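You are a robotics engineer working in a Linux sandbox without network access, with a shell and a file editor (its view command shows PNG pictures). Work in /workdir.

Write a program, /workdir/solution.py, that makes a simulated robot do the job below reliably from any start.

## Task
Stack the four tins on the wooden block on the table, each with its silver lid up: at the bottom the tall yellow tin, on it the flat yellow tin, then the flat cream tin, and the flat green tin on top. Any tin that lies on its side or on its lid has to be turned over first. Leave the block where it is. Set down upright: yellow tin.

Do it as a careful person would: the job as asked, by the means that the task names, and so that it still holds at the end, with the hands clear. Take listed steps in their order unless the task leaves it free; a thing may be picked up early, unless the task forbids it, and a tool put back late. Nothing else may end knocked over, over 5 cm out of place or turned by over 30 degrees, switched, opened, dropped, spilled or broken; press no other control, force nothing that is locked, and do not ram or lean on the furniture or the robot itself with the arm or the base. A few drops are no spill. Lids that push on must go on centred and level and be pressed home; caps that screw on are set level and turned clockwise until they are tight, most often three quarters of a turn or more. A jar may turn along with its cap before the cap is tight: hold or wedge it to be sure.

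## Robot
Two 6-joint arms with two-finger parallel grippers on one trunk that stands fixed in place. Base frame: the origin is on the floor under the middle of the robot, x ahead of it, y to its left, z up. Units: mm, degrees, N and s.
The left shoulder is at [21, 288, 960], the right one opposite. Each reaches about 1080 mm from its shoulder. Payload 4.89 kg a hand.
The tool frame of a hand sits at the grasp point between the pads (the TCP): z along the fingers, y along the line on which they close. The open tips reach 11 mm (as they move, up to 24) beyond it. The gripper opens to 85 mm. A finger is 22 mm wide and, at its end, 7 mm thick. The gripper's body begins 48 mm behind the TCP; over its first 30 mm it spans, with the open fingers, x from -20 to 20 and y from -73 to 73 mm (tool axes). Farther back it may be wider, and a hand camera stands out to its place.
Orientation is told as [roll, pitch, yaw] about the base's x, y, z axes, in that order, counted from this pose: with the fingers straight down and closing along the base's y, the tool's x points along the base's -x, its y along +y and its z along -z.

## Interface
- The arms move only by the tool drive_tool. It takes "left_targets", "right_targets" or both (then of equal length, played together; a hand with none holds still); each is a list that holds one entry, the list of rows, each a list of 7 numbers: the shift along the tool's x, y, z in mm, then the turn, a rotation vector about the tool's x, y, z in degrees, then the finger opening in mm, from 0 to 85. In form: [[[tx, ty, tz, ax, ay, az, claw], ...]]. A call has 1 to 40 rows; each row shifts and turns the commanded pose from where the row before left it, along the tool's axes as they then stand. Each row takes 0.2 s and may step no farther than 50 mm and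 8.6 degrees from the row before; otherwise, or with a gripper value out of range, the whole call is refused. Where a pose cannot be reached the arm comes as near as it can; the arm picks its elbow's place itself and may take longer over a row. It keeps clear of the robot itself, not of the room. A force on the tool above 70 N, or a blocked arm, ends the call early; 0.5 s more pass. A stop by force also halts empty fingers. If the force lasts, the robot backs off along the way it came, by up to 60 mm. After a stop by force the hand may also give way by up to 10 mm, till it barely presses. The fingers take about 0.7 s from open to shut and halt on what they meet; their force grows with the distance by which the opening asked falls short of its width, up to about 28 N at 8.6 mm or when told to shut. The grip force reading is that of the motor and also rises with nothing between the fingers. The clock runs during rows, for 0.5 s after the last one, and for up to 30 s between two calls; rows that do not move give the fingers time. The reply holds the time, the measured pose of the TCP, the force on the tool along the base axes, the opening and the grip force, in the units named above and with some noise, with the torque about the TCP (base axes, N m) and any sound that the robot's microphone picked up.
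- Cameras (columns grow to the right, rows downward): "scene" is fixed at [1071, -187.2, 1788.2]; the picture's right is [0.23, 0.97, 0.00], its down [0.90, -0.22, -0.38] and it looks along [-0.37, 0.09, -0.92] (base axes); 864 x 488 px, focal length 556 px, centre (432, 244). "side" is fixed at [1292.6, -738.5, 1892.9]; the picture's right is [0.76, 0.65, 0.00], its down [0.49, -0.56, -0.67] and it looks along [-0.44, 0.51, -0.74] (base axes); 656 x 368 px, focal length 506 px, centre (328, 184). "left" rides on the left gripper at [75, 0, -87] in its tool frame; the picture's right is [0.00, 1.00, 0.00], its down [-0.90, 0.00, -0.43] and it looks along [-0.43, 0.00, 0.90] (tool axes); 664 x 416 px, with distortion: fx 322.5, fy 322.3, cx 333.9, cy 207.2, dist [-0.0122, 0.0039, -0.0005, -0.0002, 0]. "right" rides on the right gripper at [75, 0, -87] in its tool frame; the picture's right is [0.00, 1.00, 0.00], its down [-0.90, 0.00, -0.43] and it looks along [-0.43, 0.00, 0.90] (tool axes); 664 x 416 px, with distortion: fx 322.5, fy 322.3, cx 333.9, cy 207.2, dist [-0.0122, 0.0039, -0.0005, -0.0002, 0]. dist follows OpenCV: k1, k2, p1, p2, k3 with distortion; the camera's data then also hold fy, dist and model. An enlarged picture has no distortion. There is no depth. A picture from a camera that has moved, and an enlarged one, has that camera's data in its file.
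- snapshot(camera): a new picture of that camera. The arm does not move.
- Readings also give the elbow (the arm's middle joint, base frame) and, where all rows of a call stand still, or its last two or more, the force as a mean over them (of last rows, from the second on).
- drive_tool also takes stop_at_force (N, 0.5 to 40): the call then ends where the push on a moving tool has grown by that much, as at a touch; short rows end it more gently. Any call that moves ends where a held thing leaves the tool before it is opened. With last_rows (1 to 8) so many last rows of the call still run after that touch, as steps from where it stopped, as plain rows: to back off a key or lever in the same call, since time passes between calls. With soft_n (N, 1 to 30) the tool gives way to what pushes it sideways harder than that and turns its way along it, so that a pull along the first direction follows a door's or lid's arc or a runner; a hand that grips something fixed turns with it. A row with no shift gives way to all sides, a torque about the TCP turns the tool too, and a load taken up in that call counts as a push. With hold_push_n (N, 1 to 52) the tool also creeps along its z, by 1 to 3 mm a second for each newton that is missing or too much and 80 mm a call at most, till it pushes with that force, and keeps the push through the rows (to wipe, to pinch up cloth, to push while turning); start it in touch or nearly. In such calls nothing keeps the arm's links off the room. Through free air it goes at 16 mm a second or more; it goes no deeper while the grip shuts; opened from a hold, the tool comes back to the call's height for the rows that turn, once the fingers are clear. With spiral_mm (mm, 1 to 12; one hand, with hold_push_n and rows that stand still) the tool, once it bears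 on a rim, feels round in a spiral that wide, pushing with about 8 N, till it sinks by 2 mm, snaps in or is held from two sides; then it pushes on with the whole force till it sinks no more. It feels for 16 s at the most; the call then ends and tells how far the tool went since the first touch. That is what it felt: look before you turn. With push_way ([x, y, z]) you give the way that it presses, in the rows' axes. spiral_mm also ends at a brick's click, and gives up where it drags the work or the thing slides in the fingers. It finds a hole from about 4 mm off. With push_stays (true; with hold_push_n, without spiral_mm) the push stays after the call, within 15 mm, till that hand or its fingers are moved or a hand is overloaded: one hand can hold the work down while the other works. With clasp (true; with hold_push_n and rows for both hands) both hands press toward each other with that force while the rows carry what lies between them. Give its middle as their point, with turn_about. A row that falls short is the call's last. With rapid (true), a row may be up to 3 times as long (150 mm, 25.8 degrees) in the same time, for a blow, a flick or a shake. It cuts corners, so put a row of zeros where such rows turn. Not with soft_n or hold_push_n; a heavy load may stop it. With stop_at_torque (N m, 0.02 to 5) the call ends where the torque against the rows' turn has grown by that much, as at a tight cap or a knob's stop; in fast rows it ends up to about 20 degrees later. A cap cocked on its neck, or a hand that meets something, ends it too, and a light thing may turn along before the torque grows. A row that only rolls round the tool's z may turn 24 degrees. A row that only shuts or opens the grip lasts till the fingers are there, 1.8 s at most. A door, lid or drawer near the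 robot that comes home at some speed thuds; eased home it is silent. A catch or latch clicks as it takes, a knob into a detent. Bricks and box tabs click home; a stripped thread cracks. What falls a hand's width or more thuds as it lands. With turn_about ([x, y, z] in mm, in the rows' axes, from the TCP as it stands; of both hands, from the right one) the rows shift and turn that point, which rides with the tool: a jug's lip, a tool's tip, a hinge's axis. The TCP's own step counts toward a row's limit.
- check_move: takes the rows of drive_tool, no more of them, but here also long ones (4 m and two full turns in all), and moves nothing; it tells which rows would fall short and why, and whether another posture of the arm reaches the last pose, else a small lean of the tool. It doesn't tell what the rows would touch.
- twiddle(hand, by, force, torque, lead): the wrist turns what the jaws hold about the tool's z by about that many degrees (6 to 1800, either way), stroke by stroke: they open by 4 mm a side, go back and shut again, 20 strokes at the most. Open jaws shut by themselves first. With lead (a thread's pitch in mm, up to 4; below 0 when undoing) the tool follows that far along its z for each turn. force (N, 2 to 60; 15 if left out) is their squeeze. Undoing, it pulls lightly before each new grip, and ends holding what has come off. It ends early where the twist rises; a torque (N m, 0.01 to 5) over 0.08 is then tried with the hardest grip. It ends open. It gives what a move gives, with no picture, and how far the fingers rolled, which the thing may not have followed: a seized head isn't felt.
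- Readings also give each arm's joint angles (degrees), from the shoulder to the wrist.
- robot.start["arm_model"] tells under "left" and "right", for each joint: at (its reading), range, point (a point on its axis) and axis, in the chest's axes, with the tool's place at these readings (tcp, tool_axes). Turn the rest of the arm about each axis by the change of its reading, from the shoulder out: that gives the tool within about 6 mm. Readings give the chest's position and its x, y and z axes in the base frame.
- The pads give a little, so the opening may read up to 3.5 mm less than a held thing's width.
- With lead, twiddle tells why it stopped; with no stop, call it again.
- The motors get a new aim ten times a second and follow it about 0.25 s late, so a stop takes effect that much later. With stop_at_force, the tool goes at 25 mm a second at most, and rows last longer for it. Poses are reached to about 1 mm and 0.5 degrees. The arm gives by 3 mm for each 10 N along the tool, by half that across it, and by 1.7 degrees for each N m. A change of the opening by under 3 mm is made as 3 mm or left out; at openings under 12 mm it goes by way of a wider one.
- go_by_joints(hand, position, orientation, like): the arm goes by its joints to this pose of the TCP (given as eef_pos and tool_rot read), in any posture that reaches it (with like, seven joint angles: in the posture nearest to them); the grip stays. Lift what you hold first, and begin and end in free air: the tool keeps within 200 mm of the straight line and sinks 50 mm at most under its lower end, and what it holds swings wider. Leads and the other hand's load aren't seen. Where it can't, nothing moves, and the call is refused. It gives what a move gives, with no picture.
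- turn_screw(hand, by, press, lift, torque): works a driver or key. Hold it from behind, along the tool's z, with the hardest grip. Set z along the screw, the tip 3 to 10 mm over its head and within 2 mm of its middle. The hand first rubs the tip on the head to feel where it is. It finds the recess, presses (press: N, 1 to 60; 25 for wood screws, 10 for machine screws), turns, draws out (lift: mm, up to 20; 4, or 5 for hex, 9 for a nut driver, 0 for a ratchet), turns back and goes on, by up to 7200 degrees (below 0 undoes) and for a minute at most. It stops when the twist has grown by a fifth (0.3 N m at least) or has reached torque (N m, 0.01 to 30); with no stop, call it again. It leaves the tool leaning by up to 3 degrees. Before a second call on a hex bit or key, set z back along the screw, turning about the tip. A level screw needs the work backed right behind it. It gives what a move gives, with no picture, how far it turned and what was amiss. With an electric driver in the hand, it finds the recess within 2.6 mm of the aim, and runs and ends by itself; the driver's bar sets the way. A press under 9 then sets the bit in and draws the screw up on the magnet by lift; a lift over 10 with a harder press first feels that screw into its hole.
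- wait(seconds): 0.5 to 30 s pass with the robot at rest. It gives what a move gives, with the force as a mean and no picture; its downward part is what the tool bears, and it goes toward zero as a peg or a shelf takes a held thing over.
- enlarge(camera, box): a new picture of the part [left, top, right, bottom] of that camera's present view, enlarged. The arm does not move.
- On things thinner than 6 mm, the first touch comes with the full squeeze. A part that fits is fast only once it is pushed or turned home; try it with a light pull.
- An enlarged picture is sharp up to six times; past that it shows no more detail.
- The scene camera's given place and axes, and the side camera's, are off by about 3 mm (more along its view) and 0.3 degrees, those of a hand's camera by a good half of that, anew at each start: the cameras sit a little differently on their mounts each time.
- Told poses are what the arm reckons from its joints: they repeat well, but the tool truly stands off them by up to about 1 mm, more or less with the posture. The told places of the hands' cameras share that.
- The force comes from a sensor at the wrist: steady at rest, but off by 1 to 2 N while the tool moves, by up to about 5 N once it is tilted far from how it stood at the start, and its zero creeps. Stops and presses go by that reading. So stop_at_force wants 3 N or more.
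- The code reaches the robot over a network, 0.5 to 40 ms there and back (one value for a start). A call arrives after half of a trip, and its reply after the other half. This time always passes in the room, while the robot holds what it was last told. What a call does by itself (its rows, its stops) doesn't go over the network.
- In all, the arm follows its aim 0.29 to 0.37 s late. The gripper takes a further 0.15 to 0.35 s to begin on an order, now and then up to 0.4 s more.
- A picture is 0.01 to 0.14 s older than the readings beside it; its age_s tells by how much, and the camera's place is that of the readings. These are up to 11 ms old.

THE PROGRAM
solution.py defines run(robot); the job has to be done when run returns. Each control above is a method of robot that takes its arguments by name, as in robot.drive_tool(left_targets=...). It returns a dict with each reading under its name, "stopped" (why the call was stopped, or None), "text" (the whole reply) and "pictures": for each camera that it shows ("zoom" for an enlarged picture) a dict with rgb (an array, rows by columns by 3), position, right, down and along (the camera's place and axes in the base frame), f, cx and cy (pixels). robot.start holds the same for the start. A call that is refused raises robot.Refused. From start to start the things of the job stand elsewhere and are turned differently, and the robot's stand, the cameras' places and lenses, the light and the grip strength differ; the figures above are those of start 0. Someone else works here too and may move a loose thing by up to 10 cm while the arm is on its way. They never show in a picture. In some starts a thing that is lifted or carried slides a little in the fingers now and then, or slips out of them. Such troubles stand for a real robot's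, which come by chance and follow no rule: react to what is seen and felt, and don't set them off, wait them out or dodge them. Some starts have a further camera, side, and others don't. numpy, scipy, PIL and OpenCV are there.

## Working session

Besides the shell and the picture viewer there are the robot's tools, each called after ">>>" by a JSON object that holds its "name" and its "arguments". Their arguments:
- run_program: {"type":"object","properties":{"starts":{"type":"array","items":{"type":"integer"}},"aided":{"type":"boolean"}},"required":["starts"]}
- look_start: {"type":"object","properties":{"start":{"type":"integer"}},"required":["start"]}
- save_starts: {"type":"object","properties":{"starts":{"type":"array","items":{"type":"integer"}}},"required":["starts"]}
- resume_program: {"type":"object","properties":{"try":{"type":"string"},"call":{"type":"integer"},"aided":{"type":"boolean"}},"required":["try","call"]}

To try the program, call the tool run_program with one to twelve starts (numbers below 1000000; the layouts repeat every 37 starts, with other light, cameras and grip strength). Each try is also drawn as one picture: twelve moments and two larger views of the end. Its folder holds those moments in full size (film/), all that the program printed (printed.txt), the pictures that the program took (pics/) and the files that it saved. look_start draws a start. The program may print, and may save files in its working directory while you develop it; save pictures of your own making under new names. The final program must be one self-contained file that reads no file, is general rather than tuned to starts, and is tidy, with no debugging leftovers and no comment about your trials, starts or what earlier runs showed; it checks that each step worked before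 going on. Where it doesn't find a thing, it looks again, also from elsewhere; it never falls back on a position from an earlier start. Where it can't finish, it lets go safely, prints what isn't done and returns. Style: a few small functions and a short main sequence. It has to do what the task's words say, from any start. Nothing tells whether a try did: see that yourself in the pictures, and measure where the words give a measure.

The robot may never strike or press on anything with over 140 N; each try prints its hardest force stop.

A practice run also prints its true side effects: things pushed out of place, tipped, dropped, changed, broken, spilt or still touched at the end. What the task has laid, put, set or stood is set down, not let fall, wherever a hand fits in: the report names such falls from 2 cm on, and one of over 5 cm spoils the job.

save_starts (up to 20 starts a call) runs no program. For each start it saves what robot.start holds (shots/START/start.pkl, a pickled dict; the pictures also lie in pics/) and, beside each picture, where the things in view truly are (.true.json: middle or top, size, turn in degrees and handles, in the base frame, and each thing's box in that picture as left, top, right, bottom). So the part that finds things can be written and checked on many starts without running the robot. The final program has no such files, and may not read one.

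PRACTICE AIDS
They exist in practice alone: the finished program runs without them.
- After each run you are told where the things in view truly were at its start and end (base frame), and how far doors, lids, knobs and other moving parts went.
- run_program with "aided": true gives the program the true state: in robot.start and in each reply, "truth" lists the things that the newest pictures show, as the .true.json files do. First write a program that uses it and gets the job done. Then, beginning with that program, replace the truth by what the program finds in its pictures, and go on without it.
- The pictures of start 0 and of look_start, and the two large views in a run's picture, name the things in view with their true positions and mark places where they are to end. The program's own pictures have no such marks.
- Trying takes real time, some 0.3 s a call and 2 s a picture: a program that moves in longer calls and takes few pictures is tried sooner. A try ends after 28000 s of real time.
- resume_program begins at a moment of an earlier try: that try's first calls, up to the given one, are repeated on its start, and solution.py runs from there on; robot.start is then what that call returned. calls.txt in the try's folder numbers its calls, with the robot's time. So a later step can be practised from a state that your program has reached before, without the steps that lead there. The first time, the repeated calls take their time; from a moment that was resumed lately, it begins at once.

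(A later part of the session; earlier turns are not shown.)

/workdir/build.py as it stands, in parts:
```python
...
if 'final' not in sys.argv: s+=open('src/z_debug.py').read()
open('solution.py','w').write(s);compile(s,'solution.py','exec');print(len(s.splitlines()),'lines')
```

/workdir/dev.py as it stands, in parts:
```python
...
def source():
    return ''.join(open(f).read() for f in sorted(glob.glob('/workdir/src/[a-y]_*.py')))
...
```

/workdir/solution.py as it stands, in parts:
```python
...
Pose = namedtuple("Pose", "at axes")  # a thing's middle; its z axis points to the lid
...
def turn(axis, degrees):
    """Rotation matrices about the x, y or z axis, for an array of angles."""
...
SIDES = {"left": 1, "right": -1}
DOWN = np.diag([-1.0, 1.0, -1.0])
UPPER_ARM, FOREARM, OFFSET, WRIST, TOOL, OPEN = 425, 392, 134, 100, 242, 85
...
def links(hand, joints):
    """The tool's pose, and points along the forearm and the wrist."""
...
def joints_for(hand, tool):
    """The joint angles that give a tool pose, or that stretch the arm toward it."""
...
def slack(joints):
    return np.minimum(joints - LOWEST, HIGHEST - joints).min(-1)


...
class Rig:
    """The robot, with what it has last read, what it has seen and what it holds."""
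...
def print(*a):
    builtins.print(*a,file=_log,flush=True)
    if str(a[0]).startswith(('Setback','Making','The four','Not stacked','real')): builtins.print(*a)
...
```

```bash
cd /workdir && cat src/d_plan.py
```

```text
# ---------------------------------------------------------------- planning

STANDOFF = 90  # from this far the hand looks at a tin and goes in
SPINS = Pose(np.zeros(3), turn("z", np.arange(0, 360, 15))[:, None])


def stack(world):
    """The block and the tins that already stand on it in their order."""
    names = ["block"]
    for name in TINS:
        pose, under = world.get(name), world.get(names[-1])
        if (not pose or not under or pose.axes[2, 2] < 0.98 or norm((pose.at - under.at)[:2]) > 11
                or abs(bottom(name, pose) - top(names[-1], under)) > 10):
            break
        names.append(name)
    return names


def perched(world):
    """The tins that are up on something without being in their place, highest first."""
    levels = {name: bottom(name, pose) for name, pose in without(world, *stack(world)).items() if name in TINS}
    return sorted((name for name in levels if levels[name] > TABLE + 20), key=levels.get, reverse=True)


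def goal_for(name, world):
    """The tin's pose on the stack; None unless the stack is ready for it."""
    rest = without(world, name)
    names = stack(rest)
    if "block" not in rest or perched(rest) or len(names) != TINS.index(name) + 1:
        return None
    return resting(name, rest[names[-1]].at, top(names[-1], rest[names[-1]]), np.eye(3))


def built_up(world, count):
    """The world as it will be with so many tins stacked."""
    world = dict(world)
    for support, name in zip(["block"] + TINS, TINS[:count] if "block" in world else []):
        world[name] = resting(name, world[support].at, top(support, world[support]), np.eye(3))
    return world


@cache
def grips(name):
    """Tool poses in a tin's frame (across it at any slant, or by its faces): deep ones, then shallow ones."""
    height, angles = SHAPES[name].height, np.arange(-180, 180, 15)
    levels = (height / 2 - 19) * np.clip(2 * np.cos(np.radians(angles)), -1, 1)
    by_faces = turn("x", [90, -90] if height < OPEN else [])
    deep = Pose(np.r_[levels, [0] * len(by_faces)][:, None] * UP, np.vstack([turn("y", angles) @ DOWN, by_faces]))
    return Pose(np.vstack([deep.at, backed(deep, 12).at]), np.vstack([deep.axes] * 2))


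def lift(name, pose, world):
    """How far a tin has to rise to be free of its neighbours."""
    near = [top(other, there) for other, there in without(world, name).items()
            if distance(other, there, pose.at) < 65]
    return HOVER + max([0] + [level - bottom(name, pose) for level in near])


def efforts(hand, name, pose, holds, world):
    """How awkward each hold on a tin in this pose is at each spin about its axis; and the tool's poses."""
    tools = compose(pose, compose(SPINS, holds))
    stations = [tools, backed(tools, STANDOFF / 2), backed(tools, STANDOFF), raised(tools, lift(name, pose, world))]
    joints = np.stack([joints_for(hand, station) for station in stations])
    play, upness = slack(joints).min(0), tools.axes[..., 2, :]
    able = (play > 0) & (np.ptp(joints[..., 5], axis=0) < 45) & (upness[..., 2] < -0.2)
    room = np.zeros(able.shape)
    room[able] = clearance(arm_balls(hand, joints[:, able]), without(world, name)).min(0)
    seen_end_on = unit(holds.at + holds.axes @ CAMERA)[..., 2] ** 8
    effort = (np.maximum(1 - play / 15, 0) ** 2 + 0.3 * norm((joints[0, ..., 4:] - [90, 0]) / [50, 200]) ** 2
              + 3 * np.maximum(1 - room / 20, 0) ** 2 + 6 * (1 + upness[..., 2]) ** 3 + 4 * upness[..., 1] ** 2
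              + 0.5 * (1 - upness @ unit(CAMERA)) ** 2 + seen_end_on)
    return np.where(room > 3, effort, np.inf), tools


def grip_efforts(name, pose, world):
    """The least effort of each hand with each grip on a tin in this pose."""
    table = np.array([efforts(hand, name, pose, grips(name), world)[0].min(0) for hand in SIDES])
    return table + np.repeat([0, 4], table.shape[1] // 2)


def can_take(name, world):
    return name in world and np.isfinite(grip_efforts(name, world[name], world)).any()


def next_move(world):
    """The tin to move, and whether it may go onto the stack: not while a tin is, or would get, hemmed in."""
    done = stack(world)[1:]
    waiting = TINS[len(done):]
    for name in ("block", waiting[0]):
        if name not in world:
            raise Trouble(f"the {name} is not to be seen")
    for name in perched(world):
        return name, True
    for name in waiting:
        later, others = built_up(world, TINS.index(name)), set(TINS) - {name}
        if not can_take(name, later) and can_take(name, without(world, *others)):
            neighbours = [tin for tin in waiting if can_take(name, without(world, tin))]
            for tin in [name] + neighbours + done[-1:]:
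                if can_take(tin, world):
                    return tin, False
    return waiting[0], True


def free_poses(name, world, margins):
    """Poses on open parts of the table where a tin can wait: close to where it is, and in easy reach."""
    cells = grid(SEARCH_X, SEARCH_Y, [TABLE])
    room = np.min([margins] + [distance(other, pose, cells) for other, pose in without(world, name).items()
                               if bottom(other, pose) < TABLE + 50], axis=0)
    heading = turn("z", np.degrees(np.arctan2(world[name].axes[1, 2], world[name].axes[0, 2])))
    wishes = [(world[name].at[:2], 100, heading @ stances(name, 360))]
    wishes += [(place, 150, stances(name, 45)) for place in grid([760, 860], [-240, -80, 80, 240])]
    poses = []
    for place, wanted, ways in wishes:
        best = np.argmax(np.minimum(room, wanted) - norm(cells[:, :2] - place) / 2)
        poses += [resting(name, cells[best], TABLE, axes) for axes in ways if room[best] > 85]
    return poses


def stops(name, world, margins, onto_stack):
    """Poses where a tin may be set down, the effort still to come from each, and that of each grip.

    Only a tin that stands lid up is taken to the stack; any other is first turned over on the table.
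    """
    later = built_up(world, TINS.index(name))
    last = grip_efforts(name, built_up(world, TINS.index(name) + 1)[name], later)
    poses = free_poses(name, world, margins)
    detour = [6 - 2 * pose.axes[2, 2] for pose in poses]
    to_come = [min(4 + (grip_efforts(name, pose, later) + last).min(), 50) if pose.axes[2, 2] > 0.9 else 100
               for pose in poses]
    if onto_stack and world[name].axes[2, 2] > 0.9 and (goal := goal_for(name, world)):
        poses, detour, to_come = poses + [goal], detour + [0], to_come + [0]
    table = np.reshape([grip_efforts(name, pose, world) for pose in poses], (-1, *last.shape))
    for _ in range(3):
        onward = (table + np.reshape(to_come, (-1, 1, 1))).min(0, initial=np.inf)
        to_come = np.minimum(to_come, detour + (table + onward).min((1, 2), initial=np.inf))
    return poses, to_come, onward


def best_grip(name, world, onward, tried):
    """The hand, and its pose in the tin's frame, that suit the tin's whole way best."""
    options = [efforts(hand, name, world[name], grips(name), world) for hand in SIDES]
    totals = onward[:, None] + [effort for effort, _ in options]
    for side, grip in tried:
        totals[side, :, grip] += 1.5
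    if totals.min() > 100:
        raise Trouble(f"there is no way to take the {name} where it has to go")
    side, spin, grip = np.unravel_index(totals.argmin(), totals.shape)
    tried.append((side, grip))
    return list(SIDES)[side], compose(invert(world[name]), one_of(options[side][1], (spin, grip)))


def best_stop(held, world, poses, to_come, haste):
    """Where to set a held tin down, and the tool's pose there; haste is the weight of the way there."""
    hand, name, hold = held.hand, held.name, invert(held.pose)
    now, best = compose(world[name], hold), (np.inf,)
    for pose, later in zip(poses, to_come):
        effort, tools = efforts(hand, name, pose, one_of(hold, None), world)
        way = norm(tools.at - now.at) / 400 + np.abs(joints_for(hand, tools) - joints_for(hand, now)).max(-1) / 120
        totals = (later + effort + haste * way)[:, 0]
        if totals.min() < best[0]:
            best = totals.min(), pose, one_of(tools, (totals.argmin(), 0))
    if best[0] == np.inf:
        raise Trouble(f"there is nowhere to set down the {name}")
    return best[1:]
```

```bash
cd /workdir && cat src/e_rig.py src/f_main.py src/z_debug.py
```

```text
# ---------------------------------------------------------------- driving and looking

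Held = namedtuple("Held", "hand name pose")  # the tin's pose in the tool's frame
LOOKOUTS = [(480, 400, 1200, 45, 30), (700, 330, 1230, 75, 15), (560, 200, 1160, 0, 25)]  # x, y, z, yaw, tilt


class Rig:
    """The robot, with what it has last read, what it has seen and what it holds."""

    def __init__(self, robot):
        self.robot, self.readings, self.claws = robot, robot.start, dict.fromkeys(SIDES, OPEN)
        self.world, self.balances, self.margins, self.held = {}, {}, None, None
        self.tried = {name: [] for name in TINS}  # the grips used so far, so that a new try differs

    def tool(self, hand):
        axes = Rotation.from_euler("xyz", self.readings[f"{hand}_tool_rot"], degrees=True).as_matrix()
        return Pose(np.array(self.readings[f"{hand}_eef_pos"], float), axes @ DOWN)

    def gap(self, hand):
        return self.readings[f"{hand}_finger_gap"]

    def hold(self, hand, name, pose):
        """Note that a hand holds a tin, which now has this pose."""
        self.held, self.world[name] = Held(hand, name, compose(invert(self.tool(hand)), pose)), pose

    def note(self, reply):
        """Take in new readings, and keep track of a held tin."""
        self.readings = reply
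        if self.held:
            hand, name, pose = self.held
            self.world[name] = compose(self.tool(hand), pose)
            if self.gap(hand) < self.claws[hand] + 4 and reply[f"{hand}_finger_force"] < 6:
                self.held, self.world = None, without(self.world, name)
                raise Trouble(f"the {name} has slipped out of the fingers")

    def play(self, hand, rows, **guard):
        """Drive a hand; tells whether it was stopped."""
        self.note(self.robot.drive_tool(**{f"{hand}_targets": [np.array(rows, float).tolist()]}, **guard))
        if any("out of reach" in key for key in self.readings):
            raise Trouble(f"the {hand} hand fell short")
        return bool(self.readings["stopped"])

    def follow(self, hand, poses, **guard):
        """Move through tool poses, one a row; tells whether the move was stopped."""
        now = self.tool(hand)
        at, axes = np.vstack([now.at, poses.at, poses.at[-1]]), np.vstack([[now.axes], poses.axes, poses.axes[-1:]])
        back = np.swapaxes(axes[:-1], 1, 2)
        rows = np.c_[(back @ np.diff(at, axis=0)[..., None])[..., 0],
                     Rotation.from_matrix(back @ axes[1:]).as_rotvec(degrees=True), [self.claws[hand]] * len(back)]
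        return any(self.play(hand, rows[first:first + 40], **guard) for first in range(0, len(rows), 40))

    def slide(self, hand, end, step, **guard):
        """Move in a straight line; tells whether the move was stopped."""
        start = self.tool(hand)
        spin = Rotation.from_matrix(end.axes @ start.axes.T).as_rotvec(degrees=True)
        count = int(max(norm(end.at - start.at) / step, norm(spin) / 3)) + 1
        t = np.arange(1, count + 1)[:, None] / count
        return self.follow(hand, Pose(start.at + t * (end.at - start.at), spun(t * spin) @ start.axes), **guard)

    def move_fingers(self, hand, *gaps):
        self.claws[hand] = gaps[-1]
        self.play(hand, [[0] * 6 + [min(gap, OPEN)] for gap in gaps + gaps[-1:] * 2])

    def view(self, camera):
        picture = self.robot.snapshot(camera=camera)["pictures"][camera]
        balls = np.vstack([arm_balls(hand, joints_for(hand, self.tool(hand)), self.gap(hand)) for hand in SIDES])
        view = View(picture, balls, self.world, self.balances.get(camera))
        self.balances[camera] = view.balance
        return view


def legs(path, step, most):
    """Cut a path into legs of at most so many rows, each starting and ending gently."""
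    turns = angle_between(path.axes[:-1], path.axes[1:])
    run = np.cumsum(np.r_[0, np.maximum(norm(np.diff(path.at, axis=0)) / step, turns / 6)])
    count = int(run[-1] / most) + 1
    rows = int(run[-1] / count) + 1
    eased = np.convolve(np.r_[0, 0:rows + 1, rows, rows] / rows, [1 / 3] * 3, "valid")
    return [one_of(path, np.searchsorted(run[:-1], (leg + eased) / count * run[-1])) for leg in range(count)]


def travel(rig, hand, end):
    """Take an empty hand round whatever is in the way."""
    if rig.follow(hand, *legs(path_to(hand, rig.tool(hand), end, rig.world, rig.gap(hand)), 35, np.inf)):
        raise Trouble(f"the {hand} arm was stopped on its way")


def park(rig, lookout=LOOKOUTS[0]):
    """Bring both hands out of the way, their cameras facing the table."""
    x, y, z, yaw, tilt = lookout
    for hand, side in SIDES.items():
        pose = Pose(np.array([x, side * y, z], float), turn("z", -side * yaw) @ turn("y", -tilt) @ DOWN)
        if differ(rig.tool(hand), pose, 15, 5):
            travel(rig, hand, pose)


def survey(rig):
    """Bring the poses of the resting things up to date, with all cameras."""
    views, before = [rig.view(camera) for camera in rig.robot.start["pictures"]], dict(rig.world)
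    if rig.margins is None:
        rig.margins = table_margins(views)
    for name, pose in without(before, rig.held and rig.held.name).items():
        fit = confirm(views, name, pose, before)
        if fit.possible > 100:
            rig.world[name] = fit.pose
            if quality(fit) < FOUND + 0.05 or differ(fit.pose, pose, 9, 12):
                del rig.world[name]
    missing = [name for name in SHAPES if name not in rig.world]
    for name in missing:
        fit = search(views, name, rig.world, rig.margins)
        if quality(fit) > FOUND:
            rig.world[name] = fit.pose
    for name in filter(rig.world.get, missing):
        rig.world[name] = confirm(views, name, rig.world[name], rig.world, 6).pose


def look_around(rig):
    """Survey the table, from further places while a tin or the block is missing."""
    for lookout in LOOKOUTS:
        park(rig, lookout)
        survey(rig)
        if all(name in rig.world for name in TINS + ["block"]):
            break
    park(rig)


def look_closely(rig, hand, name):
    """A resting thing's pose by a hand's camera; None unless it shows well near its known place."""
    pose = rig.world[name]
    fit = refine(rig.view(hand), name, pose, rig.world, (12, 12, 6, 0, 0, 12 * has_heading(name, pose)))
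    return Pose(np.r_[fit.pose.at[:2], pose.at[2]], fit.pose.axes) if quality(fit) > FOUND else None


def has_slid(rig):
    """Look at the held tin and note how it sits now; tells whether that has changed."""
    hand, name, _ = rig.held
    view, before = rig.view(hand), rig.world[name]
    rig.hold(hand, name, follow_slide(view, name, before, rig.world, rig.tool(hand).axes))
    return differ(rig.world[name], before, 4, 3)


def is_firm(rig):
    """Whether the pads still bear on a good stretch of the held tin."""
    hand, name, pose = rig.held
    half = SHAPES[name].height / 2
    middle_line = placed(pose, np.arange(-half, half)[:, None] * UP)
    between_pads = (np.abs(middle_line - [0, 0, -2]) < [11, OPEN, 19]).all(1)
    return between_pads.sum() >= 12 and rig.gap(hand) > rig.claws[hand] + 8


# ---------------------------------------------------------------- the steps

def approach(rig, hand, name, hold):
    """Bring the open fingers round a tin, aiming by the hand's camera."""
    for _ in range(3):
        expected = rig.world[name]
        travel(rig, hand, backed(compose(expected, hold), STANDOFF))
        seen = look_closely(rig, hand, name)
        if seen is None:
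            break
        rig.world[name], tool = seen, compose(seen, hold)
        if not differ(seen, expected, 8, 8):
            if rig.slide(hand, backed(tool, 65), 8) or rig.slide(hand, tool, 5, stop_at_force=5):
                raise Trouble(f"the fingers met something on the way to the {name}")
            return
    raise Trouble(f"the {name} is no longer where it was")


def pick_up(rig, name, onto_stack):
    """Grip a tin, see how it sits in the fingers, and lift it."""
    hand, hold = best_grip(name, rig.world, stops(name, rig.world, rig.margins, onto_stack)[2], rig.tried[name])
    approach(rig, hand, name, hold)
    width = SHAPES[name].height if abs(hold.axes[2, 1]) > 0.7 else SHAPES[name].width
    rig.move_fingers(hand, width + 8, width + 4, width, width - 5, width - 12, width - 12)
    if abs(rig.gap(hand) - width) > 5:
        raise Trouble(f"the fingers missed the {name}")
    rig.hold(hand, name, compose(rig.tool(hand), invert(hold)))
    fit = refine(rig.view(hand), name, rig.world[name], rig.world, (7, 4, 7, 0, 0, 0), rig.tool(hand).axes)
    if quality(fit) > FOUND:
        rig.hold(hand, name, fit.pose)
    if rig.slide(hand, raised(rig.tool(hand), lift(name, rig.world[name], rig.world)), 8):
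        raise Trouble(f"the {name} does not come free")
    has_slid(rig)


def carry(rig, end):
    """Take the held tin along leg by leg; tells whether it has arrived without sliding."""
    hand, name, pose = rig.held
    half = SHAPES[name].height / 2
    load = placed(pose, np.vstack([skin(name)[0][::3] + level * UP for level in (-half, 0, half)]))
    for leg in legs(path_to(hand, rig.tool(hand), end, without(rig.world, name), rig.gap(hand), load), 22, 8):
        firm = is_firm(rig)
        if rig.follow(hand, leg):
            raise Trouble(f"the {hand} arm was stopped on its way")
        if has_slid(rig) or firm and not is_firm(rig):
            return False
    return True


def aim_at_stack(rig, target):
    """The held tin's exact pose on the stack under it; None if the stack is no longer as it was."""
    hand, name, _ = rig.held
    seen = look_closely(rig, hand, stack(without(rig.world, name))[-1])
    if seen and norm((seen.at - target.at)[:2]) < 9:
        return Pose(np.r_[seen.at[:2], target.at[2]], target.axes)
    survey(rig)
    goal = goal_for(name, rig.world)
    return goal if goal and not differ(goal, target, 9, 5) else None


def lower(rig, target):
    """Lower the held tin till it touches; tells whether it then sits as it should."""
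    hand, name, _ = rig.held
    tool = rig.tool(hand)
    aim = Pose(tool.at + target.at - rig.world[name].at, tool.axes)
    rig.slide(hand, raised(aim, tool.at[2] - aim.at[2]), 4)
    touched = any(rig.slide(hand, raised(aim, height), step, stop_at_force=4) for height, step in ((9, 4), (-12, 1)))
    has_slid(rig)
    excess = rig.world[name].at[2] - target.at[2]
    if touched and -14 < excess < 25 and not differ(rig.world[name], raised(target, excess), 7, 6):
        return True
    rig.slide(hand, raised(rig.tool(hand), HOVER), 6)
    has_slid(rig)
    return False


def let_go(rig, hand):
    """Open the fingers, and draw the hand back along them as far as there is room."""
    rig.held = None
    rig.move_fingers(hand, *np.linspace(rig.gap(hand), OPEN, 4))
    ways = backed(rig.tool(hand), np.arange(0, STANDOFF + 1, 10)[:, None])
    joints = joints_for(hand, ways)
    room = clearance(arm_balls(hand, joints), rig.world)
    able = np.logical_and.accumulate((slack(joints) > -1) & (room > min(room[0], 8) - 4))
    rig.slide(hand, Pose(ways.at[max(able.sum() - 1, 0)], ways.axes), 10)


def put_down(rig, onto_stack, haste=0.3):
    """Set the held tin on the stack or on a free spot; on the nearest one if it hangs loosely."""
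    hand, name, _ = rig.held
    for _ in range(8):
        poses, to_come, _ = stops(name, rig.world, rig.margins, onto_stack)
        target, tool = best_stop(rig.held, rig.world, poses, to_come, haste if is_firm(rig) else 15)
        if not carry(rig, raised(tool, lift(name, target, rig.world))):
            continue
        if bottom(name, target) > TABLE + 20:
            target = aim_at_stack(rig, target)
        if target and lower(rig, target):
            rig.world[name] = Pose(np.r_[rig.world[name].at[:2], target.at[2]], target.axes)
            return let_go(rig, hand)
    raise Trouble(f"the {name} does not come to rest where it should")


def recover(rig):
    """After a step that failed: set down what is held, free the hands, and let things settle."""
    if rig.held:
        try:
            survey(rig)
            put_down(rig, False, haste=30)
        except Trouble as trouble:
            print(f"Making do: {trouble}.")
    if rig.held:
        rig.slide(rig.held.hand, raised(rig.tool(rig.held.hand), -400), 3, stop_at_force=4)
    for hand in SIDES:
        if rig.claws[hand] < OPEN or clearance(arm_balls(hand, joints_for(hand, rig.tool(hand))), rig.world) < 60:
            let_go(rig, hand)
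    rig.note(rig.robot.wait(seconds=2))


def run(robot):
    rig, failures = Rig(robot), 0
    for _ in range(40):
        try:
            if failures:
                recover(rig)
            look_around(rig)
            if stack(rig.world)[1:] == TINS:
                print("The four tins are stacked on the block.")
                return
            name, onto_stack = next_move(rig.world)
            pick_up(rig, name, onto_stack)
            put_down(rig, onto_stack)
            failures = 0
        except (Trouble, robot.Refused) as trouble:
            print(f"Setback: {trouble}.")
            failures += 1
            if failures == 10:
                break
    with suppress(Trouble, robot.Refused):
        recover(rig)
        park(rig)
    print("Not stacked:", ", ".join(name for name in TINS if name not in stack(rig.world)))


# ======== development wrapper
import pickle, time, traceback
np.set_printoptions(precision=1, suppress=True, linewidth=200)
import builtins
_log=open('debug.txt','w')
def print(*a):
    builtins.print(*a,file=_log,flush=True)
    if str(a[0]).startswith(('Setback','Making','The four','Not stacked','real')): builtins.print(*a)
_NAMES={'flints tin':'tall yellow tin','thyme tin':'flat yellow tin','sage tin':'flat cream tin','mint tin':'flat green tin','spoon rest block':'block','salt shaker':'shaker'}
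class _Spy:
    def __init__(s,r): s.r=r;s.start=r.start;s.Refused=r.Refused;s.n=0;s.truth={};s.log=[];s.rig=None;s.t=0
    def __getattr__(s,k):
        f=getattr(s.r,k)
        def g(**kw):
            out=f(**kw);s.n+=1;s.t=out.get('time_s',s.t)
            for t in out.get('truth') or []:
                if t['name'] in _NAMES: s.truth[_NAMES[t['name']]]=t
            if k=='snapshot':
                c=kw['camera'];r=s.rig
                s.log.append(dict(n=s.n,jpg=cv2.imencode('.png',out['pictures'][c]['rgb'],[cv2.IMWRITE_PNG_COMPRESSION,1])[1],cam=c,pic={a:b for a,b in out['pictures'][c].items() if a!='rgb'},truth=out.get('truth'),
                    world={a:tuple(b) for a,b in r.world.items()},held=r.held and (r.held[0],r.held[1],tuple(r.held[2])),balance=r.balances.get(c),
                    readings={a:b for a,b in r.readings.items() if a not in('pictures','arm_model','text','truth')},where=[f.name for f in traceback.extract_stack()][-6:-1]))
            elif out.get('stopped') or any('reach' in a or 'sound' in a for a in out):
                h='left' if 'left_targets' in kw else 'right'
                print(f'    call {s.n} t={s.t}',out.get('stopped'),{a:b for a,b in out.items() if 'reach' in a or 'sound' in a},out[h+'_eef_pos'],out[h+'_wrist_force'],out[h+'_finger_gap'])
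            if k=='drive_tool':
                h='left' if 'left_targets' in kw else 'right';rows=kw[h+'_targets'][0]
                if rows[-1][6]<84: print(f'      c{s.n} t={s.t} rows {len(rows)} claw {rows[-1][6]:.0f} gap',out[h+'_finger_gap'],'grip',out[h+'_finger_force'],out[h+'_eef_pos'],out[h+'_wrist_force'])
            return out
        return g
def _err(rig,n):
    if n not in rig.world: return f'{n}: LOST'
    p=rig.world[n];t=rig.robot.truth.get(n);sh=n if ' ' not in n else n.split()[0][0]+n.split()[1][:3]
    if not t: return f'{sh}{p.at.round()}'+('' if p.axes[2,2]>.99 else f'{p.axes[:,2]}')
    return f'{sh} err{p.at-t["centre"]} tilt {np.degrees(np.arccos(min(1,abs(p.axes[2,2])))):.0f}/{t["tilt"]}'
def _wrap(name,after):
    f=globals()[name]
    def g(rig,*a,**k):
        rig.robot.rig=rig;t=time.process_time();n=rig.robot.n
        out=f(rig,*a,**k);print(f'[{n}-{rig.robot.n} t={rig.robot.t} cpu {time.process_time()-t:.0f}] {name}',after(rig,out,*a));return out
    globals()[name]=g
_q=[]
def _spyfit(name):
    f=globals()[name]
    def g(*a,**k):
        out=f(*a,**k);_q.append((name,a[1],out));return out
    globals()[name]=g
for _n in('refine','confirm','search'):_spyfit(_n)
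def _qs(kind):
    o=' '.join(f'{n.split()[-2][:3] if " " in n else n[:3]}{"*" if k=="search" else ""}:{quality(f):.2f}/{f.possible:.0f}' for k,n,f in _q if k in kind);_q.clear();return o
def _surveyq():
    first=[];seen=set()
    for k,n,f in _q:
        if k=='search' or k=='confirm' and n not in seen: first.append((k,n,f))
        if k=='confirm': seen.add(n)
    _q[:]=first;return _qs(('confirm','search'))
def _h(r): return f'in tool {r.held.pose.at} e={np.degrees(np.arctan2(r.held.pose.axes[0,2],-r.held.pose.axes[2,2])):.1f} gap {r.gap(r.held.hand)} firm {is_firm(r)}'
def _lastq():
    o=f'q {quality(_q[-2][2]):.2f}/{quality(_q[-1][2]):.2f} of {_q[-1][2].possible:.0f}';_q.clear();return o
def _perr(r,n,p):
    t=r.robot.truth.get(n)
    return None if p is None else f'{p.at} {p.axes[:,2]}'+(f' err{p.at-t["centre"]}' if t else '')
_wrap('survey',lambda r,o:f'{_surveyq()}\n      '+' | '.join(_err(r,n) for n in SHAPES))
_wrap('look_closely',lambda r,o,h,n:f'{n} {_qs(("refine",))} {_perr(r,n,o)}')
_wrap('has_slid',lambda r,o:f'{o} {_lastq()} {_h(r)} {_err(r,r.held.name)}')
_wrap('pick_up',lambda r,o,n,k:f'{n} {"" if k else "ASIDE "}{r.held.hand} {_h(r)} q {joints_for(r.held.hand,r.tool(r.held.hand)).round()}')
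_wrap('lower',lambda r,o,t:f'{o} off {r.world[r.held.name].at-t.at}')
_wrap('recover',lambda r,o:'')
_bs=best_stop
def best_stop(held,world,poses,to_come,haste):
    t=time.process_time();p,tool=_bs(held,world,poses,to_come,haste)
    print(f'  best_stop haste {haste} from {world[held.name].at} {world[held.name].axes[:,2]} -> {p.at} {p.axes[:,2]} q {joints_for(held.hand,tool).round()} cpu {time.process_time()-t:.0f}');return p,tool
_run=run
def run(robot):
    spy=_Spy(robot);t=time.time()
    try:_run(spy)
    finally:
        pickle.dump(spy.log,open('log.pkl','wb'));print('real',round(time.time()-t),'cpu',round(time.process_time()),'robot',spy.t,'calls',spy.n)
```

```bash
cd /workdir && cat dev.py && ls runs && cat runs/012_start10/debug.txt | grep -n -i -B3 -A3 "body" | head -60; grep -rh "check_move" t*.py | head
```

```text
import glob,sys,types,os
def source():
    return ''.join(open(f).read() for f in sorted(glob.glob('/workdir/src/[a-y]_*.py')))
def core():
    src=source()
    if not os.path.exists('/workdir/core.py') or open('/workdir/core.py').read()!=src:
        t=f'/workdir/core{os.getpid()}.tmp';open(t,'w').write(src);os.replace(t,'/workdir/core.py')
    import importlib; return importlib.import_module('core')
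002_start0
003_start0
007_start1
008_start2
008_start3
008_start4
008_start5
009_start0
009_start1
009_start2
009_start3
010_start0
010_start1
010_start2
010_start3
011_start1
011_start4
011_start6
011_start7
011_start8
011_start9
012_start10
012_start12
012_start13
012_start14
22-[24-28 t=57.5 cpu 0] lower True off [ 0.4  0.4 -2.6]
23-[31-35 t=69.8 cpu 1] survey blo:0.75/5121 yel:0.66/4007 yel:0.59/2563 cre:0.56/2492 gre:0.67/2626 sha:0.39/2559
24-      block err[-0.3  1.9  0. ] tilt 0/0 | tyel err[-1.1  0.2 -0. ] tilt 90/89 | fyel err[0.9 1.6 0. ] tilt 0/0 | fcre err[-1.8  1.3  0. ] tilt 90/88 | fgre err[-0.5  0.  -0. ] tilt 90/88 | shaker err[3.2 5.9 0. ] tilt 0/0
25:    call 36 t=76.5 None {'right hand out of reach, approached as far as the arm can': "row 23 (row 23: the arm would meet the robot's body; short by 16.0 mm and 1.0 degrees)"} [691.7, -300.7, 928.5] [0.6, 2.5, -0.8] 85.3
26-Setback in set-up the right hand fell short
27-[36-37 t=79.0 cpu 0] recover 
28-[38-42 t=85.2 cpu 1] survey blo:0.75/5123 yel:0.67/4008 yel:0.59/2563 cre:0.56/2492 gre:0.67/2626 sha:0.39/2559
29-      block err[-0.4  1.9  0. ] tilt 0/0 | tyel err[-1.   0.1 -0. ] tilt 90/89 | fyel err[1.  1.6 0. ] tilt 0/0 | fcre err[-1.9  1.4  0. ] tilt 90/88 | fgre err[-0.6  0.  -0. ] tilt 90/88 | shaker err[3.1 5.8 0. ] tilt 0/0
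30:    call 43 t=91.9 None {'right hand out of reach, approached as far as the arm can': "row 23 (row 23: the arm would meet the robot's body; short by 15.0 mm and 1.0 degrees)"} [692.2, -299.2, 927.8] [0.9, 2.8, -0.8] 85.3
31-Setback in set-up the right hand fell short
32-[43-44 t=94.4 cpu 0] recover 
33-[45-49 t=100.4 cpu 1] survey blo:0.74/5123 yel:0.67/4007 yel:0.59/2563 cre:0.56/2491 gre:0.67/2626 sha:0.39/2559
```

```bash
cd /workdir && export OMP_NUM_THREADS=1 && python3 - <<'E'
import dev
src=dev.source()
src+='''

import pickle
def run(robot):
    rig=Rig(robot); rng=np.random.default_rng(0); out=[]
    print(robot.start["text"][:1500])
    while len(out)<900:
        hand=["left","right"][len(out)%2]; side=SIDES[hand]
        at=np.array([rng.uniform(480,850),side*rng.uniform(-300,500),rng.uniform(790,1100)])
        axes=turn("z",rng.uniform(-180,180))@turn("y",rng.uniform(0,78))@turn("z",rng.uniform(-180,180))@DOWN
        tool=Pose(at,axes); j=joints_for(hand,tool)
        if slack(j)<0 or (at-TOOL*axes[:,2])[0]>600: continue
        now=rig.tool(hand); j0=joints_for(hand,now)
        # go by way of joint interpolation, in a few rows
        P=links(hand,j0+np.linspace(0,1,9)[:,None]*(j-j0))[0]
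        A=np.vstack([now.at,P.at[1:]]);R=np.vstack([[now.axes],P.axes[1:]]);back=np.swapaxes(R[:-1],1,2)
        rows=np.c_[(back@np.diff(A,axis=0)[...,None])[...,0],Rotation.from_matrix(back@R[1:]).as_rotvec(degrees=True),[85]*len(back)]
        try:
            r=robot.check_move(**{hand+"_targets":[rows.tolist()]}); t=r["text"]
        except robot.Refused as e: t="REFUSED "+str(e)
        out.append((hand,j0,j,t))
        if len(out)<12: print(hand,j.round(),t)
    pickle.dump(out,open("probe.pkl","wb"))
'''
open('solution.py','w').write(src)
E
```

```text
(no output)
```

>>> {"name": "run_program", "arguments": {"starts": [0], "aided": true}}

```text
start 0: the program ran to its end; ended at 15 s after 900 calls; force stops 0; side effects: none; picture: runs/013_start0/film.png
truly, at the start (base frame, mm): flints tin middle [963.0, 30.0, 810.0], turned -165.0 degrees; spoon rest block middle [928.0, -300.0, 780.0], turned -132.0 degrees; thyme tin middle [783.0, -358.0, 785.0], turned -155.0 degrees; sage tin middle [1001.0, -27.0, 793.0], turned -166.0 degrees; mint tin middle [960.0, 96.0, 793.0], turned -165.0 degrees
truly, at the end (base frame, mm): flints tin middle [963.0, 30.0, 810.0], turned -165.0 degrees; spoon rest block middle [928.0, -300.0, 780.0], turned -132.0 degrees; thyme tin middle [783.0, -358.0, 785.0], turned -155.0 degrees; sage tin middle [1001.0, -27.0, 793.0], turned -166.0 degrees; mint tin middle [960.0, 96.0, 793.0], turned -165.0 degrees
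time_s: 0.0
left_eef_pos: [544.3, 136.0, 1133.7]
left_tool_rot: [-0.2, 0.1, 0.0]
left_wrist_force: [0.0, 0.0, 0.0]
left_moment: [0.0, 0.0, 0.0]
left_finger_gap: 85.1
left_finger_force: 0.1
left_joint angles: [16.5, 7.2, 0.0, 83.7, 90.8, 89.8, 16.5]
left_elbow: [109.1, 398.0, 1382.0]
right_eef_pos: [595.3, -278.4, 1103.8]
right_tool_rot: [0.0, 0.0, -0.1]
right_wrist_force: [0.0, 0.0, 0.0]
right_moment: [0.0, 0.0, 0.0]
right_finger_gap: 85.1
right_finger_force: 0.0
right_joint angles: [0.8, 6.3, 0.0, 89.0, 95.3, 90.0, 0.9]
right_elbow: [107.0, -411.9, 1382.0]
chest position: [-0.0, -0.0, 960.0]
chest axes: [[1.0, 0.0, 0.0], [0.0, 1.0, 0.0], [0.0, 0.0, 1.0]]
left [ 39.  64.  79. 198. 129.  -7.] every row is in reach
right [ 11.  33. 117. 209. 120.  16.] every row is in reach
left [ 41.  46.  98. 150. 142. -44.] every row is in reach
right [ 32.  27.  88. 162. 120. 151.] every row is in reach
left [ 35.  40.  73. 127.  79. -18.] every row is in reach
right [-43.   7. 142. 159.  42. -51.] every row is in reach
left [  -2.   10.  102.  120.   86. -124.] every row is in reach
right [ -9.  -7. 122. 138. 120. -35.] every row is in reach
left [  8.   3. 150. 208. 105.  16.] every row is in reach
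right [ 10.  26. 104. 195.  77. -30.] every row is in reach
left [ -28.   27.  119.  145.   58. -154.] every row is in reach
```

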